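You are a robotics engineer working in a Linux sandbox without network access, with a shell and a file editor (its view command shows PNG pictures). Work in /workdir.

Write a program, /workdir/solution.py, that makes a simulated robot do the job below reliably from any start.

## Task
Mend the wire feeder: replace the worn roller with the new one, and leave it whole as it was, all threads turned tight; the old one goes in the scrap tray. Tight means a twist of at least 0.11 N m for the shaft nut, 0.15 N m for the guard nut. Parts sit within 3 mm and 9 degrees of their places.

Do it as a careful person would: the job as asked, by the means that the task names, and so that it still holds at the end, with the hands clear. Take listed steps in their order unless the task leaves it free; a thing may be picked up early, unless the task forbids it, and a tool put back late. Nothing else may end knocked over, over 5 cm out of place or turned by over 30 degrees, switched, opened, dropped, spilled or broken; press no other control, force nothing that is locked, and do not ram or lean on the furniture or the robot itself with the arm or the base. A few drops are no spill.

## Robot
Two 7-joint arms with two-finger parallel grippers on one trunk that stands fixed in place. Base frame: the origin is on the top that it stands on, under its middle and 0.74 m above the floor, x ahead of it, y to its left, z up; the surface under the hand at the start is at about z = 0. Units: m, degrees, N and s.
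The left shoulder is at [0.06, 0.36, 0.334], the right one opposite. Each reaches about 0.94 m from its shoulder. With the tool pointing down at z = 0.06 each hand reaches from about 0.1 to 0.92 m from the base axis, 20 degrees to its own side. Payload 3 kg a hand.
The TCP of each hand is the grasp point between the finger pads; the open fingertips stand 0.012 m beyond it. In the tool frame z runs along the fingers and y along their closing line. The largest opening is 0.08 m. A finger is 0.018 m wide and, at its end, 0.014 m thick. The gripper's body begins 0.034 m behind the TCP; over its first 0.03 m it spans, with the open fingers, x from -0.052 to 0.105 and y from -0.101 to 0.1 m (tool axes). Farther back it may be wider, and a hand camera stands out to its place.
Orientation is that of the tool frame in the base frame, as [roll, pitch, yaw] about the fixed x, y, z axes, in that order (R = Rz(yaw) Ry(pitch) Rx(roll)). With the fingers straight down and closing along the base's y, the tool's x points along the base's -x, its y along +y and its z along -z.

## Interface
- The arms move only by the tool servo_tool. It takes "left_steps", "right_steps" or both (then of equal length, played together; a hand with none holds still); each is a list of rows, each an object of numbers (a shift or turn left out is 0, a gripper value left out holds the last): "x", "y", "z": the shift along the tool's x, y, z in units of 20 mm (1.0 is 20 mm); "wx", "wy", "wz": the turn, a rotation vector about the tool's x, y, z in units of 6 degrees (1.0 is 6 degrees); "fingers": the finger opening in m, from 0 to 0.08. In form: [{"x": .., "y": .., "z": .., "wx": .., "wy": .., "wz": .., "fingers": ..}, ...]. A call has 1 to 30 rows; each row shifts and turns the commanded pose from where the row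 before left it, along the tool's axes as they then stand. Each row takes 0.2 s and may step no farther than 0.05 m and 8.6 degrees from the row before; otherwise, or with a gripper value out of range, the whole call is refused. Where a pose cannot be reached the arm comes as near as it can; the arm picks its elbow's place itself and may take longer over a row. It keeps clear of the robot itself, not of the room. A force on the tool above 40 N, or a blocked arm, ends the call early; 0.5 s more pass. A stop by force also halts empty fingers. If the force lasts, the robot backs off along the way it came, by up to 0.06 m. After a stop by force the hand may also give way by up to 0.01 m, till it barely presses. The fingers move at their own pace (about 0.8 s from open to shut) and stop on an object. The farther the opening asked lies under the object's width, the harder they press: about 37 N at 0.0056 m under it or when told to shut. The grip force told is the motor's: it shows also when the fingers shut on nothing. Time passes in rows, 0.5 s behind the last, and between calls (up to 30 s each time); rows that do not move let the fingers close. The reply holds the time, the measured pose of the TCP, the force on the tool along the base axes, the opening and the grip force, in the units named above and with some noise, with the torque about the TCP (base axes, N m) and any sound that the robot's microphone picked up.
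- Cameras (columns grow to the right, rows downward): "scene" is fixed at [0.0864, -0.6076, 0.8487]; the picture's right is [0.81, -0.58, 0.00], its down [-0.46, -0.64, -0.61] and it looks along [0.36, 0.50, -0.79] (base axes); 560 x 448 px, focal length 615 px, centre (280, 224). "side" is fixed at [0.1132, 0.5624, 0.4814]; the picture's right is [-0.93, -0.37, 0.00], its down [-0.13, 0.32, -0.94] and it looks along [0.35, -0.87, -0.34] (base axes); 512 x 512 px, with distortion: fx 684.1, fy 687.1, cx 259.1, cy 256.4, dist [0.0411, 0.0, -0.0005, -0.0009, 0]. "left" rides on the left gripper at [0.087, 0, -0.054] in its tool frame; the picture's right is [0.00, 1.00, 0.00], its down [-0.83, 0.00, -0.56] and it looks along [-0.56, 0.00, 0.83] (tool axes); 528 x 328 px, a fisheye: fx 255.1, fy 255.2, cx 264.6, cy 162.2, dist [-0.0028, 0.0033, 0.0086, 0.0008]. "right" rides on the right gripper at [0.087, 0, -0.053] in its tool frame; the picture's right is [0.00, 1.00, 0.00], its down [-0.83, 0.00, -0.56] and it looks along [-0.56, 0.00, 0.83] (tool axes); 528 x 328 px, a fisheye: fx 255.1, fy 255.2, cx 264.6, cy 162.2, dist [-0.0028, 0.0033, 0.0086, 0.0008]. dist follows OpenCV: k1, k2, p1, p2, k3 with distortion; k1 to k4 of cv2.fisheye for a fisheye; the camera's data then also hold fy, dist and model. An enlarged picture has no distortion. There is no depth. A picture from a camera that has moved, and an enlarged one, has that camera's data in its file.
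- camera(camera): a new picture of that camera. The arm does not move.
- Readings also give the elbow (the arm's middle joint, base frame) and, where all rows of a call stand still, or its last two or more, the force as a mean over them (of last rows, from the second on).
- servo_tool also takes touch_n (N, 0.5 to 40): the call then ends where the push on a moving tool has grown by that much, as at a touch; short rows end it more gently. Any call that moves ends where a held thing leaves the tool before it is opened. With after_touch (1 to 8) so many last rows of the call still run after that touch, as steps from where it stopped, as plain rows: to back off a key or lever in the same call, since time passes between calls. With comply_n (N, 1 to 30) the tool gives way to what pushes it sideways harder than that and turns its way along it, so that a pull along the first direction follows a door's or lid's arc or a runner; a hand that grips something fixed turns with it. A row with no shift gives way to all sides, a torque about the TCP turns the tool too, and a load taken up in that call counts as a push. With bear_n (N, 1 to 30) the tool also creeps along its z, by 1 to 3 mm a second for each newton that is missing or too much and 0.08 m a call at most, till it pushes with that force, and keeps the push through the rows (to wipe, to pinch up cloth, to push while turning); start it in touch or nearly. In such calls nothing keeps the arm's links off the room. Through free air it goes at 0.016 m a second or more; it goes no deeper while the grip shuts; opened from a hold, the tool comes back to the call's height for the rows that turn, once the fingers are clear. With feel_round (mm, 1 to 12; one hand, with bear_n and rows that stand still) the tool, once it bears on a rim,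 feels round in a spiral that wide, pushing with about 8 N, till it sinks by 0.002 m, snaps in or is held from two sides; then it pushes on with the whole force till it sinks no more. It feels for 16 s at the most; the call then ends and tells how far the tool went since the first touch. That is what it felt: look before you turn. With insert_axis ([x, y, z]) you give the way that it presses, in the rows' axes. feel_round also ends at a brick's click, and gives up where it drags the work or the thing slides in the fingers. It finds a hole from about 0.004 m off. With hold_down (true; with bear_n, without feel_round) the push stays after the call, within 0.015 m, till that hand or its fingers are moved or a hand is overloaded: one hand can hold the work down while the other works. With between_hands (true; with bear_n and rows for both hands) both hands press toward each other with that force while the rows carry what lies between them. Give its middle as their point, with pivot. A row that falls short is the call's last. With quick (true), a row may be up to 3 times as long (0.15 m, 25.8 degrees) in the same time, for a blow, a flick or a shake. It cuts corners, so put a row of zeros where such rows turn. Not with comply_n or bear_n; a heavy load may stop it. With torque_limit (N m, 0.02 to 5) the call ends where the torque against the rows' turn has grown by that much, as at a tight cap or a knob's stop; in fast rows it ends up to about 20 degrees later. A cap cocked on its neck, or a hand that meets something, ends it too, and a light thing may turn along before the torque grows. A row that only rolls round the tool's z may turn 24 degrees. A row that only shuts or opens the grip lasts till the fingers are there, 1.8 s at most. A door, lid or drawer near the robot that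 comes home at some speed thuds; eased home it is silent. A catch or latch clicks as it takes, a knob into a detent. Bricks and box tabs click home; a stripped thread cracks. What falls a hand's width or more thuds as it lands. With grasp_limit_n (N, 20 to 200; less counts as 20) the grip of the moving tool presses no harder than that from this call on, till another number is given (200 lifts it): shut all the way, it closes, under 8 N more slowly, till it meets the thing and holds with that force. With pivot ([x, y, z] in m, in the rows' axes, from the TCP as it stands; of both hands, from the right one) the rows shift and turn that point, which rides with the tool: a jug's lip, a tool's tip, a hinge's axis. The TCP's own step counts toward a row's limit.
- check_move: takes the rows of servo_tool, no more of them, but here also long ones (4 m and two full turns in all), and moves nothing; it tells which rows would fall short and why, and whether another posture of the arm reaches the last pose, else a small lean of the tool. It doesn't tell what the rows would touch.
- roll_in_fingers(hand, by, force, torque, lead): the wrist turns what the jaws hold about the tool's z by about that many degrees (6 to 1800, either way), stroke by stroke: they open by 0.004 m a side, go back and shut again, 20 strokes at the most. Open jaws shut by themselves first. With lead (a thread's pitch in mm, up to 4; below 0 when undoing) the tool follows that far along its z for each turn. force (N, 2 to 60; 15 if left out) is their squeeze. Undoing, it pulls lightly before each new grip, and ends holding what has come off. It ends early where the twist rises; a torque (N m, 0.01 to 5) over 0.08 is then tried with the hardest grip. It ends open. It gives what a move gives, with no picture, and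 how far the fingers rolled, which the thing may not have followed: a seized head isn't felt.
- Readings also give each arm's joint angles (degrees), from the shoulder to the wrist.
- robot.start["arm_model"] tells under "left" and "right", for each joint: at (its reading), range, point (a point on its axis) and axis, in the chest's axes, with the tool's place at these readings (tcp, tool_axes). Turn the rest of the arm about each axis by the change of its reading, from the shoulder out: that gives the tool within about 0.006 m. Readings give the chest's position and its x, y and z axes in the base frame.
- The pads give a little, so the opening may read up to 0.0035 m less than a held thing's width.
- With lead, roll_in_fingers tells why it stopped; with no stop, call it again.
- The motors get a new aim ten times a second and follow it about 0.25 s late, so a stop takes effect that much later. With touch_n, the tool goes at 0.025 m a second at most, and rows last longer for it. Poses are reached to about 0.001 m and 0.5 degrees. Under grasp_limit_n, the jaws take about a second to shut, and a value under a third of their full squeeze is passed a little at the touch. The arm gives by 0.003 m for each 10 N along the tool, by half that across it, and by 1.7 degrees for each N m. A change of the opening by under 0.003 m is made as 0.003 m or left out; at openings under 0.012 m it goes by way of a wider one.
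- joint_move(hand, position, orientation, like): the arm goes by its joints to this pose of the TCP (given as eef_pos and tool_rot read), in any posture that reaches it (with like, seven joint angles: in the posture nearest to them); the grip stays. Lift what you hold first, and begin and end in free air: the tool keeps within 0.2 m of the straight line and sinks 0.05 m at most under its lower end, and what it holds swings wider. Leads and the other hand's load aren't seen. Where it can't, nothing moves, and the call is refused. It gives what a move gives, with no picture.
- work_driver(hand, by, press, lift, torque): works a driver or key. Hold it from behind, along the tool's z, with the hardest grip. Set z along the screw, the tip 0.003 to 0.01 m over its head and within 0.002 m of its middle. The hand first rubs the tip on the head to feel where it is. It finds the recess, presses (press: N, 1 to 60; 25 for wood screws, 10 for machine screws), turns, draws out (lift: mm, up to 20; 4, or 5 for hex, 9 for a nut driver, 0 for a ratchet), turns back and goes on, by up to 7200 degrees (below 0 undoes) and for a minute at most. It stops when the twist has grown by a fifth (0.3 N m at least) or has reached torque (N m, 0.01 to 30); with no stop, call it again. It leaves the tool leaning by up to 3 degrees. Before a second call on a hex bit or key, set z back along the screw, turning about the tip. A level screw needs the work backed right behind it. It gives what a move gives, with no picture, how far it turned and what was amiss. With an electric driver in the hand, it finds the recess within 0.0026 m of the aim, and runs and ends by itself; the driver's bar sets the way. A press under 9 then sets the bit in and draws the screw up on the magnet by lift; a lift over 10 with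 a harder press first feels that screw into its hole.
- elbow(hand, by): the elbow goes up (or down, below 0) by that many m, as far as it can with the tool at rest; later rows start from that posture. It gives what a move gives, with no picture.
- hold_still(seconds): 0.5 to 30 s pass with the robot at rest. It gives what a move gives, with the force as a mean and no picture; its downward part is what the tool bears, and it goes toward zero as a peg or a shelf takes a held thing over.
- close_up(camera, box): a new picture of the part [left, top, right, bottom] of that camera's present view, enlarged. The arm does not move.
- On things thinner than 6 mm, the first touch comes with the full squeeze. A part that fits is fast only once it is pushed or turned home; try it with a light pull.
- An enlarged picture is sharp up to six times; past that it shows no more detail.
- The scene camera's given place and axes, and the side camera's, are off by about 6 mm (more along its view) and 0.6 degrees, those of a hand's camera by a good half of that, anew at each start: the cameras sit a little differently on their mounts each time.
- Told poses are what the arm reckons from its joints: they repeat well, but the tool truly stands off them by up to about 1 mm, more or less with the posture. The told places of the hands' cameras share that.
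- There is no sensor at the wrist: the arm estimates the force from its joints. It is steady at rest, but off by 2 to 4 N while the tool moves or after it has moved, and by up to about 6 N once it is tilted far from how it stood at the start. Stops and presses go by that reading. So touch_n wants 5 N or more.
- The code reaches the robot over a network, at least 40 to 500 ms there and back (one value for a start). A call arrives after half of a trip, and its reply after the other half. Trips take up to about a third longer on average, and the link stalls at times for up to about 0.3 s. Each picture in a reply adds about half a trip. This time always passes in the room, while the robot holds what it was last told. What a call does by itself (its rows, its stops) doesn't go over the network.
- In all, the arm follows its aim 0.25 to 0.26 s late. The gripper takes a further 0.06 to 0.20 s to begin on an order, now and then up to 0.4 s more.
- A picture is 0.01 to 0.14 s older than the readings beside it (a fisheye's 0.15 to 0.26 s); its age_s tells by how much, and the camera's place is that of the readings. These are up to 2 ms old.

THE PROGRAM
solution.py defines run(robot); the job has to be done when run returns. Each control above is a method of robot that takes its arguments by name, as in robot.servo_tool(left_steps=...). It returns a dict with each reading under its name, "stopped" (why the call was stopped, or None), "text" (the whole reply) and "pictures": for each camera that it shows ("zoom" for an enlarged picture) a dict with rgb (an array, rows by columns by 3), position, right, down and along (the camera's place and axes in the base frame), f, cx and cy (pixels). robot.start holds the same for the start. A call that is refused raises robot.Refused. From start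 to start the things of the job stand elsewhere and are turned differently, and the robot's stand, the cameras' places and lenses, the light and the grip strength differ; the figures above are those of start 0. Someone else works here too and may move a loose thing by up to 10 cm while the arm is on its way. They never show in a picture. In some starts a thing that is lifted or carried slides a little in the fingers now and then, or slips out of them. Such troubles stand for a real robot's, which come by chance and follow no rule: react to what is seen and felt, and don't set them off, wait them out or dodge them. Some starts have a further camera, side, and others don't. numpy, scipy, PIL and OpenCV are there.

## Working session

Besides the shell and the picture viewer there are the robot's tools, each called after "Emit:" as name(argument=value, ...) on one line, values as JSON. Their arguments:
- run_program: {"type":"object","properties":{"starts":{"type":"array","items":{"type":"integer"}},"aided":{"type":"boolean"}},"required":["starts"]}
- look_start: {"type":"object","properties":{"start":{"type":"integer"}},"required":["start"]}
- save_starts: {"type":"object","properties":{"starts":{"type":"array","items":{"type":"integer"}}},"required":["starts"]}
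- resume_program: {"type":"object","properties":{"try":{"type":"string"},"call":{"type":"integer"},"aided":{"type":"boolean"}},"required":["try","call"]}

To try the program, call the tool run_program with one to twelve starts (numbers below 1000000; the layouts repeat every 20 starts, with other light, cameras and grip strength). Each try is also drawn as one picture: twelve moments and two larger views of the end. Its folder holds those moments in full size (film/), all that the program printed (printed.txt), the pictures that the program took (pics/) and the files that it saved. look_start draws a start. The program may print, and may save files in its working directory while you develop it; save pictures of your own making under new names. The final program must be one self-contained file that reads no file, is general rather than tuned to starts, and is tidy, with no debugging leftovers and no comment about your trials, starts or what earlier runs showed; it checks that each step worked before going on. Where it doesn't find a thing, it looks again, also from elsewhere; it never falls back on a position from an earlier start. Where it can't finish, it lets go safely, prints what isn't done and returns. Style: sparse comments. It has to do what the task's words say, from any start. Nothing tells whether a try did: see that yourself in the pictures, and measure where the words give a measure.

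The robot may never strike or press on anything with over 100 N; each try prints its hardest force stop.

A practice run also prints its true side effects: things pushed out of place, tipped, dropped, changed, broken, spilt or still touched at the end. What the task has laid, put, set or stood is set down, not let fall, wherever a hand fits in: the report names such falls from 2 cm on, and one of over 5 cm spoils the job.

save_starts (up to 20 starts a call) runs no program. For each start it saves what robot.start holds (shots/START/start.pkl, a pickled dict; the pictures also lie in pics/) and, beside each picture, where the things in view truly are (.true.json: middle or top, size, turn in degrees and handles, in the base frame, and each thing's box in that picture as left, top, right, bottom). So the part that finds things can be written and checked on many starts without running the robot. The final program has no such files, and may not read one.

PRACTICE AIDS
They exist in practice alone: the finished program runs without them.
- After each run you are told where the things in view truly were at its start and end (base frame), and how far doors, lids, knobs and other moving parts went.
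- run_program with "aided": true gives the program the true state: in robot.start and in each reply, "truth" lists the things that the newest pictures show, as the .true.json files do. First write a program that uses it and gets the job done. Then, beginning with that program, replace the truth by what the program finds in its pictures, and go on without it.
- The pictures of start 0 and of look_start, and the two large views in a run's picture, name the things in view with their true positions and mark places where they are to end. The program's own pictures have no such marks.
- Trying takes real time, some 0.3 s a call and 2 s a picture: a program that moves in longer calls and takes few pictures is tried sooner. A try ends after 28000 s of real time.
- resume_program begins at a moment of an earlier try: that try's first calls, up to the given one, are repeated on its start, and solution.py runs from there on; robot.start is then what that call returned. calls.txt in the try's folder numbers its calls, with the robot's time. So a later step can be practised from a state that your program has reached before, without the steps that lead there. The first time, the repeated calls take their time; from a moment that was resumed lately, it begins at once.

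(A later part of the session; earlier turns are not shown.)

```bash
cd /workdir; cat dev/d_part.py dev/e_arm.py dev/f_room.py
```

```text
def drum(radius, lo, hi, x=0.0, y=0.0):
    a = np.radians(np.arange(0, 360, 15))
    return np.array([(x + radius * np.cos(k), y + radius * np.sin(k), z) for k in a for z in (lo, hi)])


def block(x, y, lo, hi):
    return np.array([(i, j, z) for i, j in ((x, y), (-x, y), (-x, -y), (x, -y)) for z in (lo, hi)])


class Part:
    """A part and where it is. Its frame stands at its foot; the jaws pinch it at its waist."""

    def __init__(self, name, solids, tone, width, waist, seat, tip, plan=None, tight=None, clear=()):
        self.name, self.tone, self.width, self.waist = name, tone, width, waist
        self.opaque, self.solids = solids, [*solids, *clear]
        self.seat, self.tip, self.plan, self.tight = np.array(seat, float), tip, plan, tight
        self.points = np.concatenate(self.solids)
        self.height = self.points[:, 2].max()
        self.radius = apart(self.points, (0, 0)).max()
        self.reach = np.linalg.norm(np.concatenate(solids), axis=1).max()
        self.period = 180 if plan else 90 if name == 'new roller' else 1
        self.sides = None if not plan else (0, 180) if width > plan[1] else (-90, 90)
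        self.state, self.p, self.R = 'seated', None, np.eye(3)
        self.offset = self.twist = None

    def placed(self, p, R):
        return [p + solid @ R.T for solid in self.opaque]

    def lift(self, R):
        """How far the foot lies over the lowest point."""
        return 0.0 if R[2, 2] > 0.999 else -(self.points @ R[2]).min()

    def middle(self):
        return self.p + self.R[:, 2] * self.waist

    def lay(self, p, R):
        """Notes a loose part's pose; one that's alike at both ends is taken with its upper end as its top."""
        if len(self.solids) == 1 and R[2, 2] < 0:
            p, R = p + R[:, 2] * self.height, R @ turn('x', 180)
        self.state, self.p, self.R = 'loose', p, R

    def stands(self):
        return self.state == 'loose' and self.R[2, 2] > 0.99999 and self.p[2] < 0.005

    @cached_property
    def wires(self):
        """Points along all edges, their tangents, and the outward normals of those on a drum's side."""
        out = []
        for solid in self.solids:
            for i, a in enumerate(solid):
                for b, side in ((solid[i - 2], False), (solid[i - 1], True))[:1 + i % 2]:
                    n = int(np.ceil(np.linalg.norm(b - a) / 0.002))
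                    radial = at(a - solid.mean(0), 0) * (side and len(solid) > 8)
                    out += [(a + (k + 0.5) * (b - a) / n, (b - a) / n, radial / (apart(radial, (0, 0)) + 1e-9)) for k in range(n)]
        return np.array(out).transpose(1, 0, 2)

    @cached_property
    def outlines(self):
        """For each of the SIGHTS, points and tangents spread evenly over the edges that show."""
        points, tangents, normals = self.wires
        hulls = [ConvexHull(solid).equations for solid in self.opaque]
        out = []
        for d in SIGHTS:
            shows = np.abs(normals @ d) <= 0.131 * apart(d, (0, 0))
            for faces in hulls:
                rate = faces[:, :3] @ d + 1e-9
                t = -(points @ faces[:, :3].T + faces[:, 3] + 0.0002) / rate
                shows &= t[:, rate > 0].min(1) < np.maximum(t[:, rate < 0].max(1), 0)
            length = np.cumsum(shows * np.linalg.norm(np.cross(tangents, d), axis=1))
            k = np.searchsorted(length, (np.arange(48) + 0.5) / 48 * length[-1])
            out.append((points[k], tangents[k]))
        return np.float32(out).swapaxes(0, 1)


def make_parts():
    roller = [drum(0.019, 0, 0.016)]
    yoke = [block(0.015, 0.035, 0.023, 0.031), drum(0.01, 0.007, 0.016, 0.002),
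            drum(0.0055, 0, 0.023, 0.008, 0.026), drum(0.0055, 0, 0.023, 0.008, -0.026)]
    return (
        Part('guard nut', [drum(0.0068, 0, 0.007), drum(0.0118, 0.007, 0.019)], yellow, 0.0235, 0.0138,
             (0, -0.048, 0.099), 0.111, tight=0.15),
        Part('guard', [block(0.007, 0.014, 0.004, 0.022)], black, 0.0133, 0.015,
             (0, 0, 0.095), 0.111, (0.028, 0.06), clear=[block(0.028, 0.06, 0, 0.004)]),
        Part('yoke', yoke, steel, 0.0693, 0.029, (0.027, 0, 0.045), 0.069, (0.015, 0.035)),
        Part('shaft nut', [drum(0.0068, 0, 0.006), drum(0.0113, 0.006, 0.018)], crimson, 0.0226, 0.013,
             (0, 0, 0.073), 0.083, tight=0.11),
        Part('collar', [drum(0.0078, 0, 0.008)], black, 0.0148, 0.0075, (0, 0, 0.065), 0.083),
        Part('worn roller', roller, rust, 0.0374, 0.013, (0, 0, 0.049), 0.083),
        Part('new roller', roller, steel, 0.0374, 0.013, (0, 0, 0.049), 0.083))


def panel(x0, x1, y, depth, step=0.006):
    xs, ys = (np.linspace(a, b, int(np.ceil((b - a) / step)) + 1) for a, b in ((x0, x1), (-y, y)))
    return np.array([(i, j, -depth) for i in xs for j in ys])


PALM = np.concatenate([
    panel(-0.02, 0.02, 0.102, 0.034), panel(-0.033, 0.033, 0.102, 0.058, 0.011), panel(-0.035, 0.035, 0.102, 0.1, 0.025),
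    panel(-0.055, 0, 0.021, 0.045), panel(0.073, 0.108, 0.019, 0.051), panel(-0.055, 0.11, 0.021, 0.066, 0.011),
    drum(0.05, -0.12, -0.16), drum(0.057, -0.2, -0.26)])


@lru_cache
def hand_shape(opening):
    fingers = [(x, way * (opening / 2 + k * np.interp(depth, (0.008, 0.034), (0.0145, 0.027))), -depth)
               for depth in np.arange(-0.012, 0.034, 0.0075) for x in np.linspace(-0.009, 0.009, 5)
               for k in (0, 0.25, 0.5, 0.75, 1) for way in (-1, 1)]
    return np.concatenate([fingers, PALM])


def rows_of(poses):
    rows = []
    for (a, A), (b, B) in zip(poses, poses[1:]):
        shift, spin = A.T @ (b - a) / 0.02, Rotation.from_matrix(A.T @ B).as_rotvec(degrees=True) / 6
        rows.append(dict(zip(('x', 'y', 'z', 'wx', 'wy', 'wz'), map(float, [*shift, *spin]))))
    return rows


class Arm:
    def __init__(self, robot, side, room):
        self.robot, self.side, self.room = robot, side, room
        model = robot.start['arm_model'][side]
        chest = np.array(robot.start['chest axes']).T
        self.base = np.array(robot.start['chest position']) + chest @ model['point'][0]
        room.robot_body.append((self.base, (0, 0), 0, 0.1, 0.4))
        self.wrist_middle = np.mean(model['range'][6])
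        self.shoulder_sense = np.sign((chest @ model['axis'][0])[2])
        self.wrist_sense = np.sign((chest @ model['axis'][6])[2])
        self.lens = robot.start['pictures'][side]
        self.fix, self.white, self.load = np.zeros(6), None, None
        self.read(robot.start)
        self.sync()

    def read(self, reply):
        get = lambda name: np.array(reply[self.side + '_' + name], float)
        self.stopped = reply['stopped']
        self.p, self.R = get('eef_pos'), turn('xyz', get('tool_rot'))
        self.force, self.torque = get('ft_force'), get('wrist_torque')
        self.width, self.q = float(get('grip_width')), get('joint angles')

    def sync(self):
        self.aim_p, self.aim_R = self.p.copy(), self.R.copy()

    def bearing(self, p):
        return np.degrees(np.arctan2(p[1] - self.base[1], p[0] - self.base[0]))

    def wrist_for(self, p, R):
        """The last joint's angle at a pose, with the elbow up."""
        return self.wrist_middle + wrap(self.wrist_sense * (heading(R) - self.bearing(p)) - self.wrist_middle)

    def easy_yaw(self, p):
        return self.bearing(p) + self.wrist_sense * self.wrist_middle

    def course(self, start, end, step, rate):
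        """Poses along a straight line, turning the way that the wrist has room for."""
        (p0, R0), (p, R) = start, end
        swing = wrap(heading(R) - heading(R0))
        if abs(swing) > 45:
            wrist = self.wrist_sense * (self.wrist_for(p, R) - self.wrist_for(p0, R0))
            swing += 360 * round((wrist + wrap(self.bearing(p) - self.bearing(p0)) - swing) / 360)
        rest = Rotation.from_matrix(R0.T @ turn('z', -swing) @ R).as_rotvec()
        whole = abs(swing) + np.degrees(np.linalg.norm(rest))
        n = int(max(1, np.ceil(np.linalg.norm(p - p0) / step), np.ceil(whole / rate)))
        return [(p0 + (p - p0) * k, turn('z', swing * k) @ R0 @ Rotation.from_rotvec(rest * k).as_matrix())
                for k in np.linspace(0, 1, n + 1)]

    def reaches(self, *poses):
        way = [(self.aim_p, self.aim_R), *poses]
        rows = [row for a, b in zip(way, way[1:]) for row in rows_of(self.course(a, b, 0.15, 40))]
        return 'fall short' not in self.robot.check_move(**{self.side + '_steps': rows})['text']

    def servo(self, rows, **how):
        self.read(self.robot.servo_tool(**{self.side + '_steps': rows}, **how))
        if self.stopped:
            self.sync()
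        self.check_load()

    def check_load(self):
        if self.load and not self.holds(self.load):
            part, self.load = self.load, None
            part.state, part.p = 'lost', self.p + self.R @ part.offset
            self.sync()
            raise Slipped(part)

    def holds(self, part):
        return abs(self.width - part.width) < 0.003

    def go(self, p, R=None, step=0.04, fingers=None, **how):
        end = np.array(p, float), self.aim_R if R is None else R
        return self.follow(self.course((self.aim_p, self.aim_R), end, step, 8.0), fingers, **how)

    def follow(self, poses, fingers=None, **how):
        """Tells whether the hand got to the last of the poses."""
        rows, (p, R) = rows_of(poses), poses[-1]
        if fingers is not None:
            rows[0]['fingers'] = float(fingers)
        for i in range(0, len(rows), 30):
            self.servo(rows[i:i + 30], **how)
            if self.stopped:
                return False
        if np.linalg.norm(self.p - p) > 0.006 or angle(self.R, R) > 3:
            self.sync()
            return False
        # Half of what a free move misses by is taken for drift of the commanded pose.
        trust = 0.0 if how else 0.5
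        self.aim_p = p + trust * (self.p - p)
        self.aim_R = R @ Rotation.from_rotvec(trust * Rotation.from_matrix(R.T @ self.R).as_rotvec()).as_matrix()
        return True

    def lower(self, z, step=0.002, touch=5, way=UP):
        """Down to a height or to a touch; tells whether it touched. Only a touch that repeats counts."""
        for _ in range(8):
            was = self.p[2]
            if self.go(self.aim_p + way * (z - self.aim_p[2]) / way[2], step=step, touch_n=touch):
                return False
            if self.p[2] > was - 0.0008:
                break
            step = min(step, 0.002)
        return True

    def rise(self, z=TRAVEL):
        if self.p[2] < z - 0.005:
            self.go(at(self.aim_p, z), step=0.02)

    def cramped(self, p):
        return apart(np.linspace(self.p, p, 20)[1:-1], self.base).min() < min(0.3, apart(p, self.base), apart(self.p, self.base))

    def hover(self, p, R, fingers=None):
        """Over a place by way of free air, with the elbow up."""
        z = max(self.room.headroom(self.p, p), 0.32 * self.cramped(p))
        self.rise(z)
        there = self.go(at(p, max(p[2], z)), R, fingers=fingers)
        if not there or abs(self.q[2]) > 35:
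            self.rise(z + 0.05)
            there = self.swing_to(at(p, max(p[2], z + 0.05)), R) or there
        return there and (self.aim_p[2] < max(p[2], TRAVEL) + 0.003 or self.go(at(p, max(p[2], TRAVEL)), R))

    def carry(self, p, R):
        """Takes the load over a place, no higher than the things on the way call for."""
        part = self.load
        fine = self.course((self.aim_p, self.aim_R), (at(p, self.aim_p[2]), R), 0.003, 2.0)
        body = np.concatenate([part.wires[0, ::2] * [k, k, 1] for k in (1, 0.66, 0.33)])
        shape = np.r_[hand_shape(part.width), part.offset + body @ part.twist.T]
        points = np.array([q + shape @ S.T for q, S in fine])
        need = (on_map(self.room.airspace(), points) - points[..., 2]).max(1)
        need[[0, -1]] = np.maximum(need[[0, -1]], (0, p[2] - self.aim_p[2]))
        s = np.linspace(0, apart(p, self.aim_p), len(fine))
        lifts = (need - 1.5 * np.abs(s[:, None] - s)).max(1)
        if self.cramped(p) or self.aim_p[2] + lifts.max() > max(TRAVEL + 0.02, p[2], self.aim_p[2]) + 0.001:
            return self.hover(p, R)
        poses = self.course(fine[0], (self.aim_p + UP * lifts[0], self.aim_R), 0.015, 8.0)
        for k, ((q, S), lift) in enumerate(zip(fine, lifts)):
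            if k == len(fine) - 1 or np.linalg.norm(q + UP * lift - poses[-1][0]) > 0.013 or angle(S, poses[-1][1]) > 6:
                poses.append((q + UP * lift, S))
        return self.follow(poses) and abs(self.q[2]) < 50 or self.hover(p, R)

    def swing_to(self, p, R):
        like = [self.shoulder_sense * self.bearing(p), 15, 0, 125, 0, 35, self.wrist_for(p, R)]
        try:
            self.read(self.robot.joint_move(
                hand=self.side, position=p.tolist(), like=[float(a) for a in like],
                orientation=Rotation.from_matrix(R).as_euler('xyz', degrees=True).tolist()))
        except self.robot.Refused:
            return False
        self.sync()
        self.check_load()
        return self.go(p, R)

    def grip(self, opening=0.0):
        if opening:
            self.load = None
        self.servo([{'fingers': float(min(opening, 0.08))}], grasp_limit_n=GRIP)

    def roll(self, by, push=0.0):
        """Pushes along the tool, then turns it clockwise as seen from above."""
        n = int(abs(by) // 24 + 1)
        self.aim_p, self.aim_R = self.aim_p + push * self.aim_R[:, 2], self.aim_R @ turn('z', by)
        self.servo([{'z': push / 0.02}] * bool(push) + [{'wz': float(by) / n / 6}] * n)

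    def wind(self, phase, push=0.0):
        """Rolls to a heading that is counted from the middle of the wrist's range."""
        self.roll(wrap(heading(self.aim_R) - self.easy_yaw(self.p)) - phase, push)

    def wait(self, seconds):
        self.read(self.robot.hold_still(seconds=seconds))
        self.check_load()

    def look(self, target=None, radius=None):
        """A new picture, enlarged around a target where one is given."""
        self.wait(0.5)
        if target is None:
            pic = self.robot.camera(camera=self.side)['pictures'][self.side]
        else:
            d = self.R.T @ (target - self.p) - EYE
            x, y, z = d[1], d @ np.cross(GAZE, [0, 1, 0]), d @ GAZE
            k = self.lens['f'] * np.arctan2(np.hypot(x, y), z) / max(np.hypot(x, y), 1e-9)
            h, w = self.lens['rgb'].shape[:2]
            half = np.clip(self.lens['f'] * np.arctan(radius / np.linalg.norm(d)), 44, h / 2 - 1)
            u, v = np.clip([self.lens['cx'] + k * x, self.lens['cy'] + k * y], half, [w - half, h - half])
            box = [float(a) for a in (u - half, v - half, u + half, v + half)]
            pic = self.robot.close_up(camera=self.side, box=box)['pictures']['zoom']
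        return View(pic, self.R, self.width, self.fix, np.ones(3) if self.white is None else self.white)

    def stand_by(self):
        p, yaw = REST[self.side]
        p, R = np.array(p), facing(yaw)
        if self.load and self.room.off_feeder(self.p) < 0:
            self.carry(self.p + 0.14 * at(p - self.p, 0) / apart(p, self.p), self.aim_R)
        if np.linalg.norm(self.p - p) > 0.01:
            self.hover(p, R)


class Room:
    """What is known to stand where, as upright prisms and a map of the rest."""

    def __init__(self, parts):
        self.parts = parts
        self.robot_body = [((0, 0), (0, 0), 0, 0.06, 1.0)]
        self.skyline = np.full(MAP.shape[:2], TRAVEL)
        self.shaft = self.yaw = self.tray = self.tray_yaw = self.table = self.unknown = None

    def on_feeder(self, p):
        return self.shaft + turn('z', self.yaw) @ np.r_[p, 0][:3]

    def off_feeder(self, points):
        return slab(points, self.on_feeder(CASE[0]), CASE[1], self.yaw)

    def hides(self, eye, points):
        """Whether the feeder stands between an eye and the points."""
        crossing = lambda z: points + (eye - points) * (z - points[..., 2:]) / (eye[2] - points[..., 2:])
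        spool = [apart(crossing(z), self.on_feeder(SPOOL)) < 0.055 for z in (0.07, 0.091)]
        return (self.off_feeder(crossing(DECK)) < 0) | spool[0] | spool[1]

    def off_tray(self, points):
        return slab(points, self.tray, TRAY, self.tray_yaw)

    def chart(self, bare):
        """Whatever hides the table is taken to rise steeply from its outline."""
        known = (self.off_feeder(MAP) < 0.03) | (self.off_tray(MAP) < 0.025)
        other = cv2.morphologyEx((~bare & ~known).astype(np.uint8), cv2.MORPH_OPEN, np.ones((15, 15), np.uint8)) > 0
        self.table = distance_transform_edt(~other) * CELL
        beyond_edge = MAP[..., 1] < np.percentile(MAP[bare][:, 1], 0.5)
        self.unknown = np.minimum(1.85 * CELL * distance_transform_edt(other & ~beyond_edge), 0.28)
        widen = lambda r: cv2.dilate(self.unknown, cv2.getStructuringElement(cv2.MORPH_ELLIPSE, (2 * int(r / CELL) + 1,) * 2))
        self.skyline = np.maximum(TRAVEL, np.maximum(widen(0.125) - 0.02, widen(0.06) + 0.04))

    def headroom(self, a, b):
        """The height at which the hand can travel and turn between two places."""
        return on_map(self.skyline, np.linspace(a, b, 30)).max()

    def prisms(self, skip):
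        out = [(self.on_feeder(c), half, self.yaw, r, top) for c, half, r, top in FITTINGS] + self.robot_body
        out.append((self.tray, TRAY, self.tray_yaw, 0.0, 0.002))
        for k in range(4):
            yaw, (a, b) = self.tray_yaw + 90 * k, TRAY[::-1] if k % 2 else TRAY
            out.append((self.tray + turn('z', yaw) @ [a - 0.0015, 0, 0], (0.0015, b), yaw, 0.0, 0.031))
        for part in self.parts:
            if part is skip or part.state in ('held', 'lost'):
                continue
            for solid in part.solids:
                points = part.p + solid @ part.R.T
                centre, sides, yaw = cv2.minAreaRect(np.float32(points[:, :2] * 1000))
                half = np.array(sides) / 2000
                r = half.min() * (len(solid) > 8 and abs(part.R[2, 2]) > 0.9)
                out.append((np.array(centre) / 1000, half - r, yaw, r, points[:, 2].max()))
        return out

    def relief(self, points, skip, margin):
        """The height of whatever stands within a margin of each point."""
        top = DECK * (self.off_feeder(points) < margin)
        for c, half, yaw, r, z in self.prisms(skip):
            top = np.maximum(top, z * (slab(points, c, half, yaw) < r + margin))
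        return top

    def airspace(self):
        """A map of how low a carried part may pass."""
        unknown = cv2.dilate(self.unknown, np.ones((7, 7)))
        return np.maximum(np.maximum(self.relief(MAP, None, 0.013), unknown), LOW) + 0.008

    def gap(self, points, prisms):
        """How near the points come to anything; a level floor may be neared more closely."""
        z = points[:, 2]
        gaps = [5 * z, np.maximum(self.off_feeder(points), 5 * (z - DECK))]
        height = on_map(self.unknown, points)
        gaps.append(np.where(height > 0, (z - height) / 2, 1))
        gaps += [np.maximum(slab(points, c, half, yaw) - r, z - top) for c, half, yaw, r, top in prisms]
        return min(g.min() for g in gaps)

    def floor(self, p):
        return DECK if self.off_feeder(p) < 0 else 0.004 if self.off_tray(p) < 0 else 0.0

    def free_spots(self, arms, part):
        """Places on the bare table to set a part down, with its heading there, the best first."""
        points = MAP[::2, ::2].reshape(-1, 3)
        free = np.minimum(on_map(self.table, points), self.off_feeder(points))
        for c, half, yaw, r, _ in self.prisms(part):
            free = np.minimum(free, slab(points, c, half, yaw) - r)
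        layer = cv2.resize(free.reshape(MAP[::2, ::2].shape[:2]), MAP.shape[:2], interpolation=cv2.INTER_NEAREST)
        over = lambda v: np.maximum(v, 0)
        cost = 0.1 * apart(points, self.shaft) + over(points[:, 0] - self.shaft[0])
        cost += sum(over(apart(points, arm.base) - 0.62) + over(0.38 - apart(points, arm.base)) for arm in arms)
        cost += sum(over(r + 0.19 - apart(points, c)) for c, _, _, r, _ in self.robot_body)
        found = []
        for yaw in (self.yaw, self.yaw + 90) if part.plan else (self.yaw,):
            if part.plan:
                ends = [turn('z', yaw) @ [0, k * (part.plan[1] - part.plan[0]), 0] for k in (-1, 0, 1)]
                space = np.min([on_map(layer, points + e) for e in ends], axis=0) - part.plan[0] + 0.012
            else:
                space = free - part.radius
            total = np.where(space > 0.018, cost + 3 * over(0.042 - space), np.inf)
            for _ in range(8):
                k = total.argmin()
                if np.isfinite(total[k]):
                    found.append((total[k], points[k], yaw))
                total[apart(points, points[k]) < 0.025] = np.inf
        return [spot[1:] for spot in sorted(found, key=lambda spot: spot[0])]
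```

```bash
cd /workdir; sed -n 1,330p dev/g_job.py
```

```text
class Job:
    def __init__(self, robot):
        self.parts = make_parts()
        self.guard_nut, self.guard, self.yoke, self.shaft_nut, self.collar, self.worn, self.new = self.parts
        self.new.state = 'lost'
        self.room = Room(self.parts)
        self.left, self.right = Arm(robot, 'left', self.room), Arm(robot, 'right', self.room)
        self.first_views = self.first_shift = None

    def use(self, arm):
        """Clears the way for one arm."""
        (self.left if arm is self.right else self.right).stand_by()
        return arm

    # Looking

    def overviews(self, arm, shift):
        views = []
        for p, yaw in OVERVIEWS:
            arm.rise(0.3)
            arm.hover(np.add(p, shift), facing(yaw), fingers=0.08)
            views.append(arm.look())
        return views

    def balance(self, arm, views):
        """Takes the table's colour as the camera's white."""
        samples = [view.sample(grid((0.25, -0.1), 0.2, 0.005, 0)) for view in views]
        table = np.median(np.concatenate([rgb[seen] for rgb, seen in samples]), axis=0)
        arm.white = table if arm.white is None else table * arm.white
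        for view in views:
            view.rgb /= table

    def survey(self):
        arm, room = self.use(self.left), self.room
        for shift in SHIFTS:
            views = self.overviews(arm, shift)
            self.balance(arm, views)
            score, room.shaft, room.yaw = find_feeder(views)
            if score < 0.25 or not (self.measure_feeder() or self.measure_feeder()):
                continue
            for view in views:
                view.mount(arm.fix)
            score, room.tray, room.tray_yaw = find_tray(views, WORK, 0.35)
            if score > 0.5:
                break
        else:
            raise Stuck('the feeder and the tray were not both found')
        for part in self.parts[:-1]:
            self.seated(part)
        room.chart(table_map(views))
        self.first_views, self.first_shift = views, shift
        self.search(self.new)

    def measure_feeder(self):
        arm, room = self.left, self.room
        deck, views = room.on_feeder((*PLATE[0], DECK)), []
        for yaw in (-180, -90, 0):
            R = facing(room.yaw + yaw, 10)
            arm.hover(deck - R @ (EYE + 0.225 * GAZE), R)
            views.append(arm.look(deck, 0.09))
        fit, shaft, yaw, fix = fit_deck(views, room.shaft, room.yaw, arm.fix)
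        if fit > 0.4:
            room.shaft, room.yaw, arm.fix = shaft, yaw, fix
        return fit > 0.62

    def seated(self, part):
        part.state, part.p, part.R = 'seated', self.room.on_feeder(part.seat), turn('z', self.room.yaw)

    def inspect(self, arm, part, near, span):
        """Looks for a part that stands within span of a place; notes where it is if it's there."""
        near = at(near, self.room.floor(near))
        view = arm.look(near + UP * part.height / 2, span + part.reach + 0.006)
        yaw = heading(part.R)
        turns = [turn('z', yaw + a) for a in range(-90, 90, 6)] if part.plan else [np.eye(3)]
        score, p, R = match_outline(view, part, near, span, turns, 0.0006)
        if score < 0.42:
            return False
        turns = [turn('z', a) @ R for a in range(-4, 5)] if part.plan else [R]
        score, p, R = match_outline(view, part, p, 0.002, turns, 0.0002)
        if part is self.new:
            score, top, yaw = match_square(view, p + UP * part.height, 0.005)
            p, R = at(top, p[2]), turn('z', yaw)
        if score > 0.55:
            part.lay(p, R)
        return score > 0.55

    def look_round(self, arm, p, radius):
        """Three pictures of a place, from sides as far apart as can be had."""
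        room, options, views = self.room, [], []
        prisms = room.prisms(None)
        inward = [at(q - p, 0) / max(apart(q, p), 0.001) for q in (arm.base, room.shaft)]
        for yaw in range(-180, 180, 30):
            R = facing(yaw)
            shifts = [0.04 * R[:, 0], 0 * UP] + [k * way for way in inward for k in (0.06, 0.12)]
            for cost, shift in zip((0, 0.3, 1, 2, 1.1, 2.1), shifts):
                for z in (max(TRAVEL, p[2] + 0.13), 0.24):
                    tcp = at(p, z) + shift
                    eye = tcp + R @ EYE
                    ahead = R.T @ (p - eye) / np.linalg.norm(p - eye)
                    if ahead @ GAZE < 0.8 or ahead[0] < -0.72 or room.gap(tcp + hand_shape(0.08) @ R.T, prisms) < 0.01:
                        continue
                    sight = p + np.linspace(0.05, 0.5, 14)[:, None] * (eye - p)
                    blocked = room.off_feeder(p) > 0 and room.gap(sight, prisms[:len(FITTINGS)]) < 0.004
                    strain = abs(arm.wrist_for(tcp, R) - arm.wrist_middle)
                    if strain < 150 and 0.24 < apart(tcp, arm.base) < 0.79:
                        options.append((cost + 10 * z + 4 * blocked + strain / 300, eye, tcp, R))
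        while options and len(views) < 3:
            options.sort(key=lambda o: o[0] + sum(5 * ramp(apart(o[1], view.p), 0.17, 0.0) for view in views))
            _, _, tcp, R = options.pop(0)
            if arm.reaches((at(tcp, max(tcp[2], arm.p[2])), R)) and arm.hover(tcp, R, fingers=0.08):
                views.append(arm.look(p, radius))
        return views

    def locate(self, part, near, span):
        """Looks for a part that lies any way round within span of a place; notes where it is if it's there."""
        room = self.room
        near = at(near, room.floor(near) + 0.015)
        views = self.look_round(self.use(self.left), near, span + part.radius + 0.016)
        if len(views) < 2:
            return False
        score, p, R = fit_pose(views, part, near, span, lambda points: room.relief(points, part, -0.0015))
        solid = max(part.opaque, key=np.ptp)
        inside = p + (0.7 * solid + 0.3 * solid.mean(0)) @ R.T
        hue = blend(views, inside[None], grey if part.plan or part is self.new else part.tone).mean()
        if score < np.interp(part.radius, (0.008, 0.012, 0.035), (0.62, 0.55, 0.46)) or hue < 0.35:
            return False
        part.lay(p, R)
        self.classify(part)
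        return True

    def classify(self, part):
        """Notes it where a part that was found sits on its pin or stands on the table."""
        room, p, tilt = self.room, part.p, tilt_of(part.R)
        middle, seat = p + part.R[:, 2] * part.height / 2, room.on_feeder(part.seat)
        raised = middle[2] - part.height / 2 - seat[2]
        aligned = not part.plan or abs(wrap(heading(part.R) - room.yaw, 360 if part is self.yoke else 180)) < 6
        if apart(middle, seat) < 0.003 and aligned and tilt < 12 and -0.003 < raised < 0.003 + THREAD * bool(part.tight):
            self.seated(part)
            part.p[2] += np.clip(raised, 0, THREAD * bool(part.tight))
        elif part is not self.yoke and tilt < 14 and middle[2] - part.height / 2 < room.floor(p) + 0.003 < DECK:
            part.lay(at(middle, room.floor(p)), turn('z', heading(part.R)))

    def lookalikes(self, part, views):
        """Places on the table where the views show something of the part's colour and shape."""
        room = self.room
        turns = [turn('z', a) for a in range(0, 180, 30)] if part.plan else [np.eye(3)]
        free = (room.table > 0) & (room.relief(MAP, part, 0.003) < 0.005)
        found = []
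        for view in views * 2:
            allowed = lambda points: on_map(free, points) & ~room.hides(view.p, points)
            score, p, _ = match_outline(view, part, at(WORK, 0), 0.42, turns, 0.0015, allowed)
            free &= apart(MAP, p) > 0.02
            found.append((score, p))
        return [p for score, p in sorted(found, key=lambda f: -f[0]) if score > 0.25][:4]

    def newcomers(self, part, views):
        """Places where the views show something that wasn't there at first."""
        room = self.room
        known = (room.relief(MAP, part, 0.008) > 0.01) & (room.off_feeder(MAP) > 0.008)
        deck = slab(MAP, room.on_feeder(PLATE[0]), np.add(PLATE[1], 0.015), room.yaw) < 0
        change = change_map(self.first_views, views) * np.where(known, 0.3, 1) * ~deck * (room.unknown < 0.03)
        for _ in range(4):
            p = MAP[np.unravel_index(change.argmax(), change.shape)]
            if change.max() > 0.03:
                yield p
            change[apart(MAP, p) < 0.025 + part.radius / 2] = 0

    def places(self, part):
        """Where to look for a lost part, and how far round, the likeliest place first."""
        room, arm, last = self.room, self.left, part.p
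        span, deck = 0.018 + part.radius / 3, (room.on_feeder(PLATE[0]), 0.07)
        if last is None:
            yield from ((p, span) for p in self.lookalikes(part, self.first_views))
        else:
            fell_on_feeder = room.off_feeder(last) < 0.01
            yield deck if fell_on_feeder else (last, span + 0.01)
            yield from ((p, span) for p in self.newcomers(part, self.overviews(arm, self.first_shift)))
            yield (last, span + 0.01) if fell_on_feeder else deck
        for shift in SHIFTS[1:]:
            yield from ((p, span) for p in self.lookalikes(part, self.overviews(arm, shift)))

    def search(self, part):
        part.state = 'lost'
        if not any(self.locate(part, p, span) for p, span in self.places(part)):
            raise Stuck(f'the {part.name} was not found')

    def still_there(self, arm, part):
        view = arm.look(part.middle(), part.reach + 0.012)
        if part is self.new:
            score, p, _ = match_square(view, part.p + UP * part.height, 0.008)
        else:
            score, p, _ = match_outline(view, part, part.p, 0.008, [part.R], 0.0004)
        return score > 0.4 and apart(p, part.p) < 0.003

    # Taking and setting down

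    def hardship(self, arm, p, R, opening, prisms):
        wrist, strain = apart(p - 0.2 * R[:, 2], arm.base), abs(arm.wrist_for(p, R) - arm.wrist_middle)
        if strain > 158 or not 0.22 < wrist < 0.82:
            return np.inf
        hand = p + hand_shape(opening) @ R.T
        gap = self.room.gap(hand, prisms)
        crowded = min(apart(hand, other.base).min() for other in (self.left, self.right))
        return (np.inf if gap < 0.001 else max(0.0, 0.008 - gap) * 500) + ramp(strain, 120, 160) + 3 * (
            ramp(wrist, 0.77, 0.8) + ramp(wrist, 0.32, 0.27) + 2 * ramp(crowded, 0.17, 0.12))

    def choose(self, arm, options, skip, limit=50):
        """The best of the (cost, place, turn, opening) options that is clear of the room and in reach."""
        prisms, failed = self.room.prisms(skip), []
        queue = sorted((option[0], k, False) for k, option in enumerate(options))
        while queue and queue[0][0] < np.inf and len(failed) < limit:
            cost, k, weighed = heapq.heappop(queue)
            _, p, R, opening = options[k]
            if not weighed:
                heapq.heappush(queue, (cost + self.hardship(arm, p, R, opening, prisms), k, True))
            elif not any(np.trace(R.T @ S) > 2.975 and apart(p, q) < 0.015 for q, S in failed):
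                high = max(arm.aim_p[2], self.room.headroom(arm.p, p))
                if arm.reaches((at(arm.aim_p, high), arm.aim_R), (at(p, high), R), (p, R)):
                    return p, R, opening
                failed.append((p, R))
        return None

    def fits_seat(self, part, twist):
        """Whether a part held like this goes on with the hand's usual turn over the feeder."""
        R = facing(-90) @ twist
        return R[2, 2] > 0.997 and abs(wrap(heading(R), part.period)) < 3

    def grasps(self, part):
        """Grips across the part's axis; those that leave it least askew when it's set down cost least."""
        stands, options = part.stands(), []
        for a in part.sides or range(-180, 180, 6 if stands else 15):
            for pitch in range(-24, 49, 6) if stands or part is self.guard else range(-180, 180, 6):
                R = part.R @ facing(a, pitch)
                lean = 180 - tilt_of(R)
                if lean > 50 or abs(R[2, 1]) > 0.7:
                    continue
                p = part.middle() - PINCH * R[:, 2]
                p[2] += np.clip(self.room.floor(p) + 0.0017 - (p + hand_shape(part.width) @ R.T)[:, 2].min(), 0, 0.008)
                upright = wrap(pitch, 180) if len(part.solids) == 1 else pitch
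                cost = lean / 12 + abs(wrap(heading(R) - self.room.yaw + 90)) / 180 + 4 * abs(R[2, 1])
                if stands:
                    cost += 6 * (not self.fits_seat(part, R.T @ part.R))
                else:
                    cost += abs(upright - np.clip(upright, *LEANS)) / 4 + abs(upright) / (5 if part is self.yoke else 30)
                options += [(cost, p, R, min(part.width + 0.014, 0.08)), (cost + 1, p, R, part.width + 0.007)]
        return options

    def close_on(self, arm, part):
        arm.grip()
        if not arm.holds(part):
            return False
        p, R = part.p + arm.R[:, 1] * ((arm.p - part.middle()) @ arm.R[:, 1]), part.R
        if len(part.solids) == 1 and R[:, 2] @ arm.R[:, 2] > 0:
            p, R = p + R[:, 2] * part.height, R @ turn('x', 180)
        part.offset, part.twist = arm.R.T @ (p - arm.p), arm.R.T @ R
        part.state, arm.load = 'held', part
        return True

    def pick(self, arm, part):
        """Takes a loose part, following it if it's moved meanwhile; tells whether it was taken."""
        plan = self.choose(self.use(arm), self.grasps(part), part)
        if plan is None:
            raise OutOfReach(f'the {part.name} is out of reach')
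        p, R, opening = plan
        arm.hover(p, R, fingers=opening)
        if part.stands():
            was, turned = part.p, heading(part.R)
            if arm.white is None:
                self.balance(arm, [arm.look()])
            self.inspect(arm, part, was, 0.012)
            if apart(part.p, was) > 0.006 or abs(wrap(heading(part.R) - turned, part.period)) > 2.5:
                return False
            p = p + part.p - was
        way = UP - R[:, 1] * R[2, 1]
        arm.go(p + way * 0.038, R, step=0.02)
        if not part.stands() or self.still_there(arm, part):
            arm.lower(p[2], step=0.004, touch=8, way=way)
            if arm.p[2] < p[2] + 0.003 and self.close_on(arm, part):
                if self.room.off_feeder(p) < 0:
                    self.draw_up(arm, part)
                return True
            arm.grip(opening)
        arm.go(p + way * 0.038, R, step=0.02)
        self.search(part)
        return False

    def set_down(self, arm, part, plan):
        """Lets the held part go once it rests where planned; tells whether it did."""
        p, R, opening = plan
        if not arm.carry(p, R) or not arm.go(at(p, min(arm.aim_p[2], p[2] + 0.04)), R, step=0.02):
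            return False
        if arm.lower(p[2] + 0.012, step=0.005, touch=8) or not arm.lower(p[2] - 0.008, step=0.001):
            return False
        part.lay(arm.p + arm.R @ part.offset, arm.R @ part.twist)
        arm.grip(opening)
        arm.rise()
        if tilt_of(part.R) < 5 and part is not self.yoke:
            part.lay(at(part.p, self.room.floor(part.p)), turn('z', heading(part.R)))
        else:
            self.search(part)
        return True

    def resting(self, part, spot, R):
        """The TCP's place when the held part rests on a spot."""
        turned = R @ part.twist
        return at(spot, self.room.floor(spot) + part.lift(turned)) - R @ part.offset

    def park(self, arm, part, *others):
        """Sets the held part down on the table, as nearly upright as the hand can lean."""
        upright = pitch_of(part.twist.T)
        spots = self.room.free_spots({arm, *others}, part)
        for pitch in sorted({np.clip(upright, *np.multiply(LEANS, k)) for k in (1, 0.7, 0.4, 0)}, key=lambda a: abs(a - upright)):
            for spot, yaw in spots:
                options = []
                for a in part.sides or range(-180, 180, 15):
                    R = facing(yaw + a, pitch)
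                    cost = abs(arm.wrist_for(spot, R) - arm.wrist_for(arm.p, arm.R)) / 180
                    options.append((cost, self.resting(part, spot, R), R, min(part.width + 0.012, 0.08)))
                plan = self.choose(arm, options, part, 4)
                if plan and self.set_down(arm, part, plan):
                    return
        raise Stuck(f'there is no room to set the {part.name} down')

    def take(self, part):
        """Gets a loose part into the left hand, with the right one's help where it lies out of reach."""
        for _ in range(8):
            try:
                if part.state != 'loose' or self.pick(self.left, part):
```

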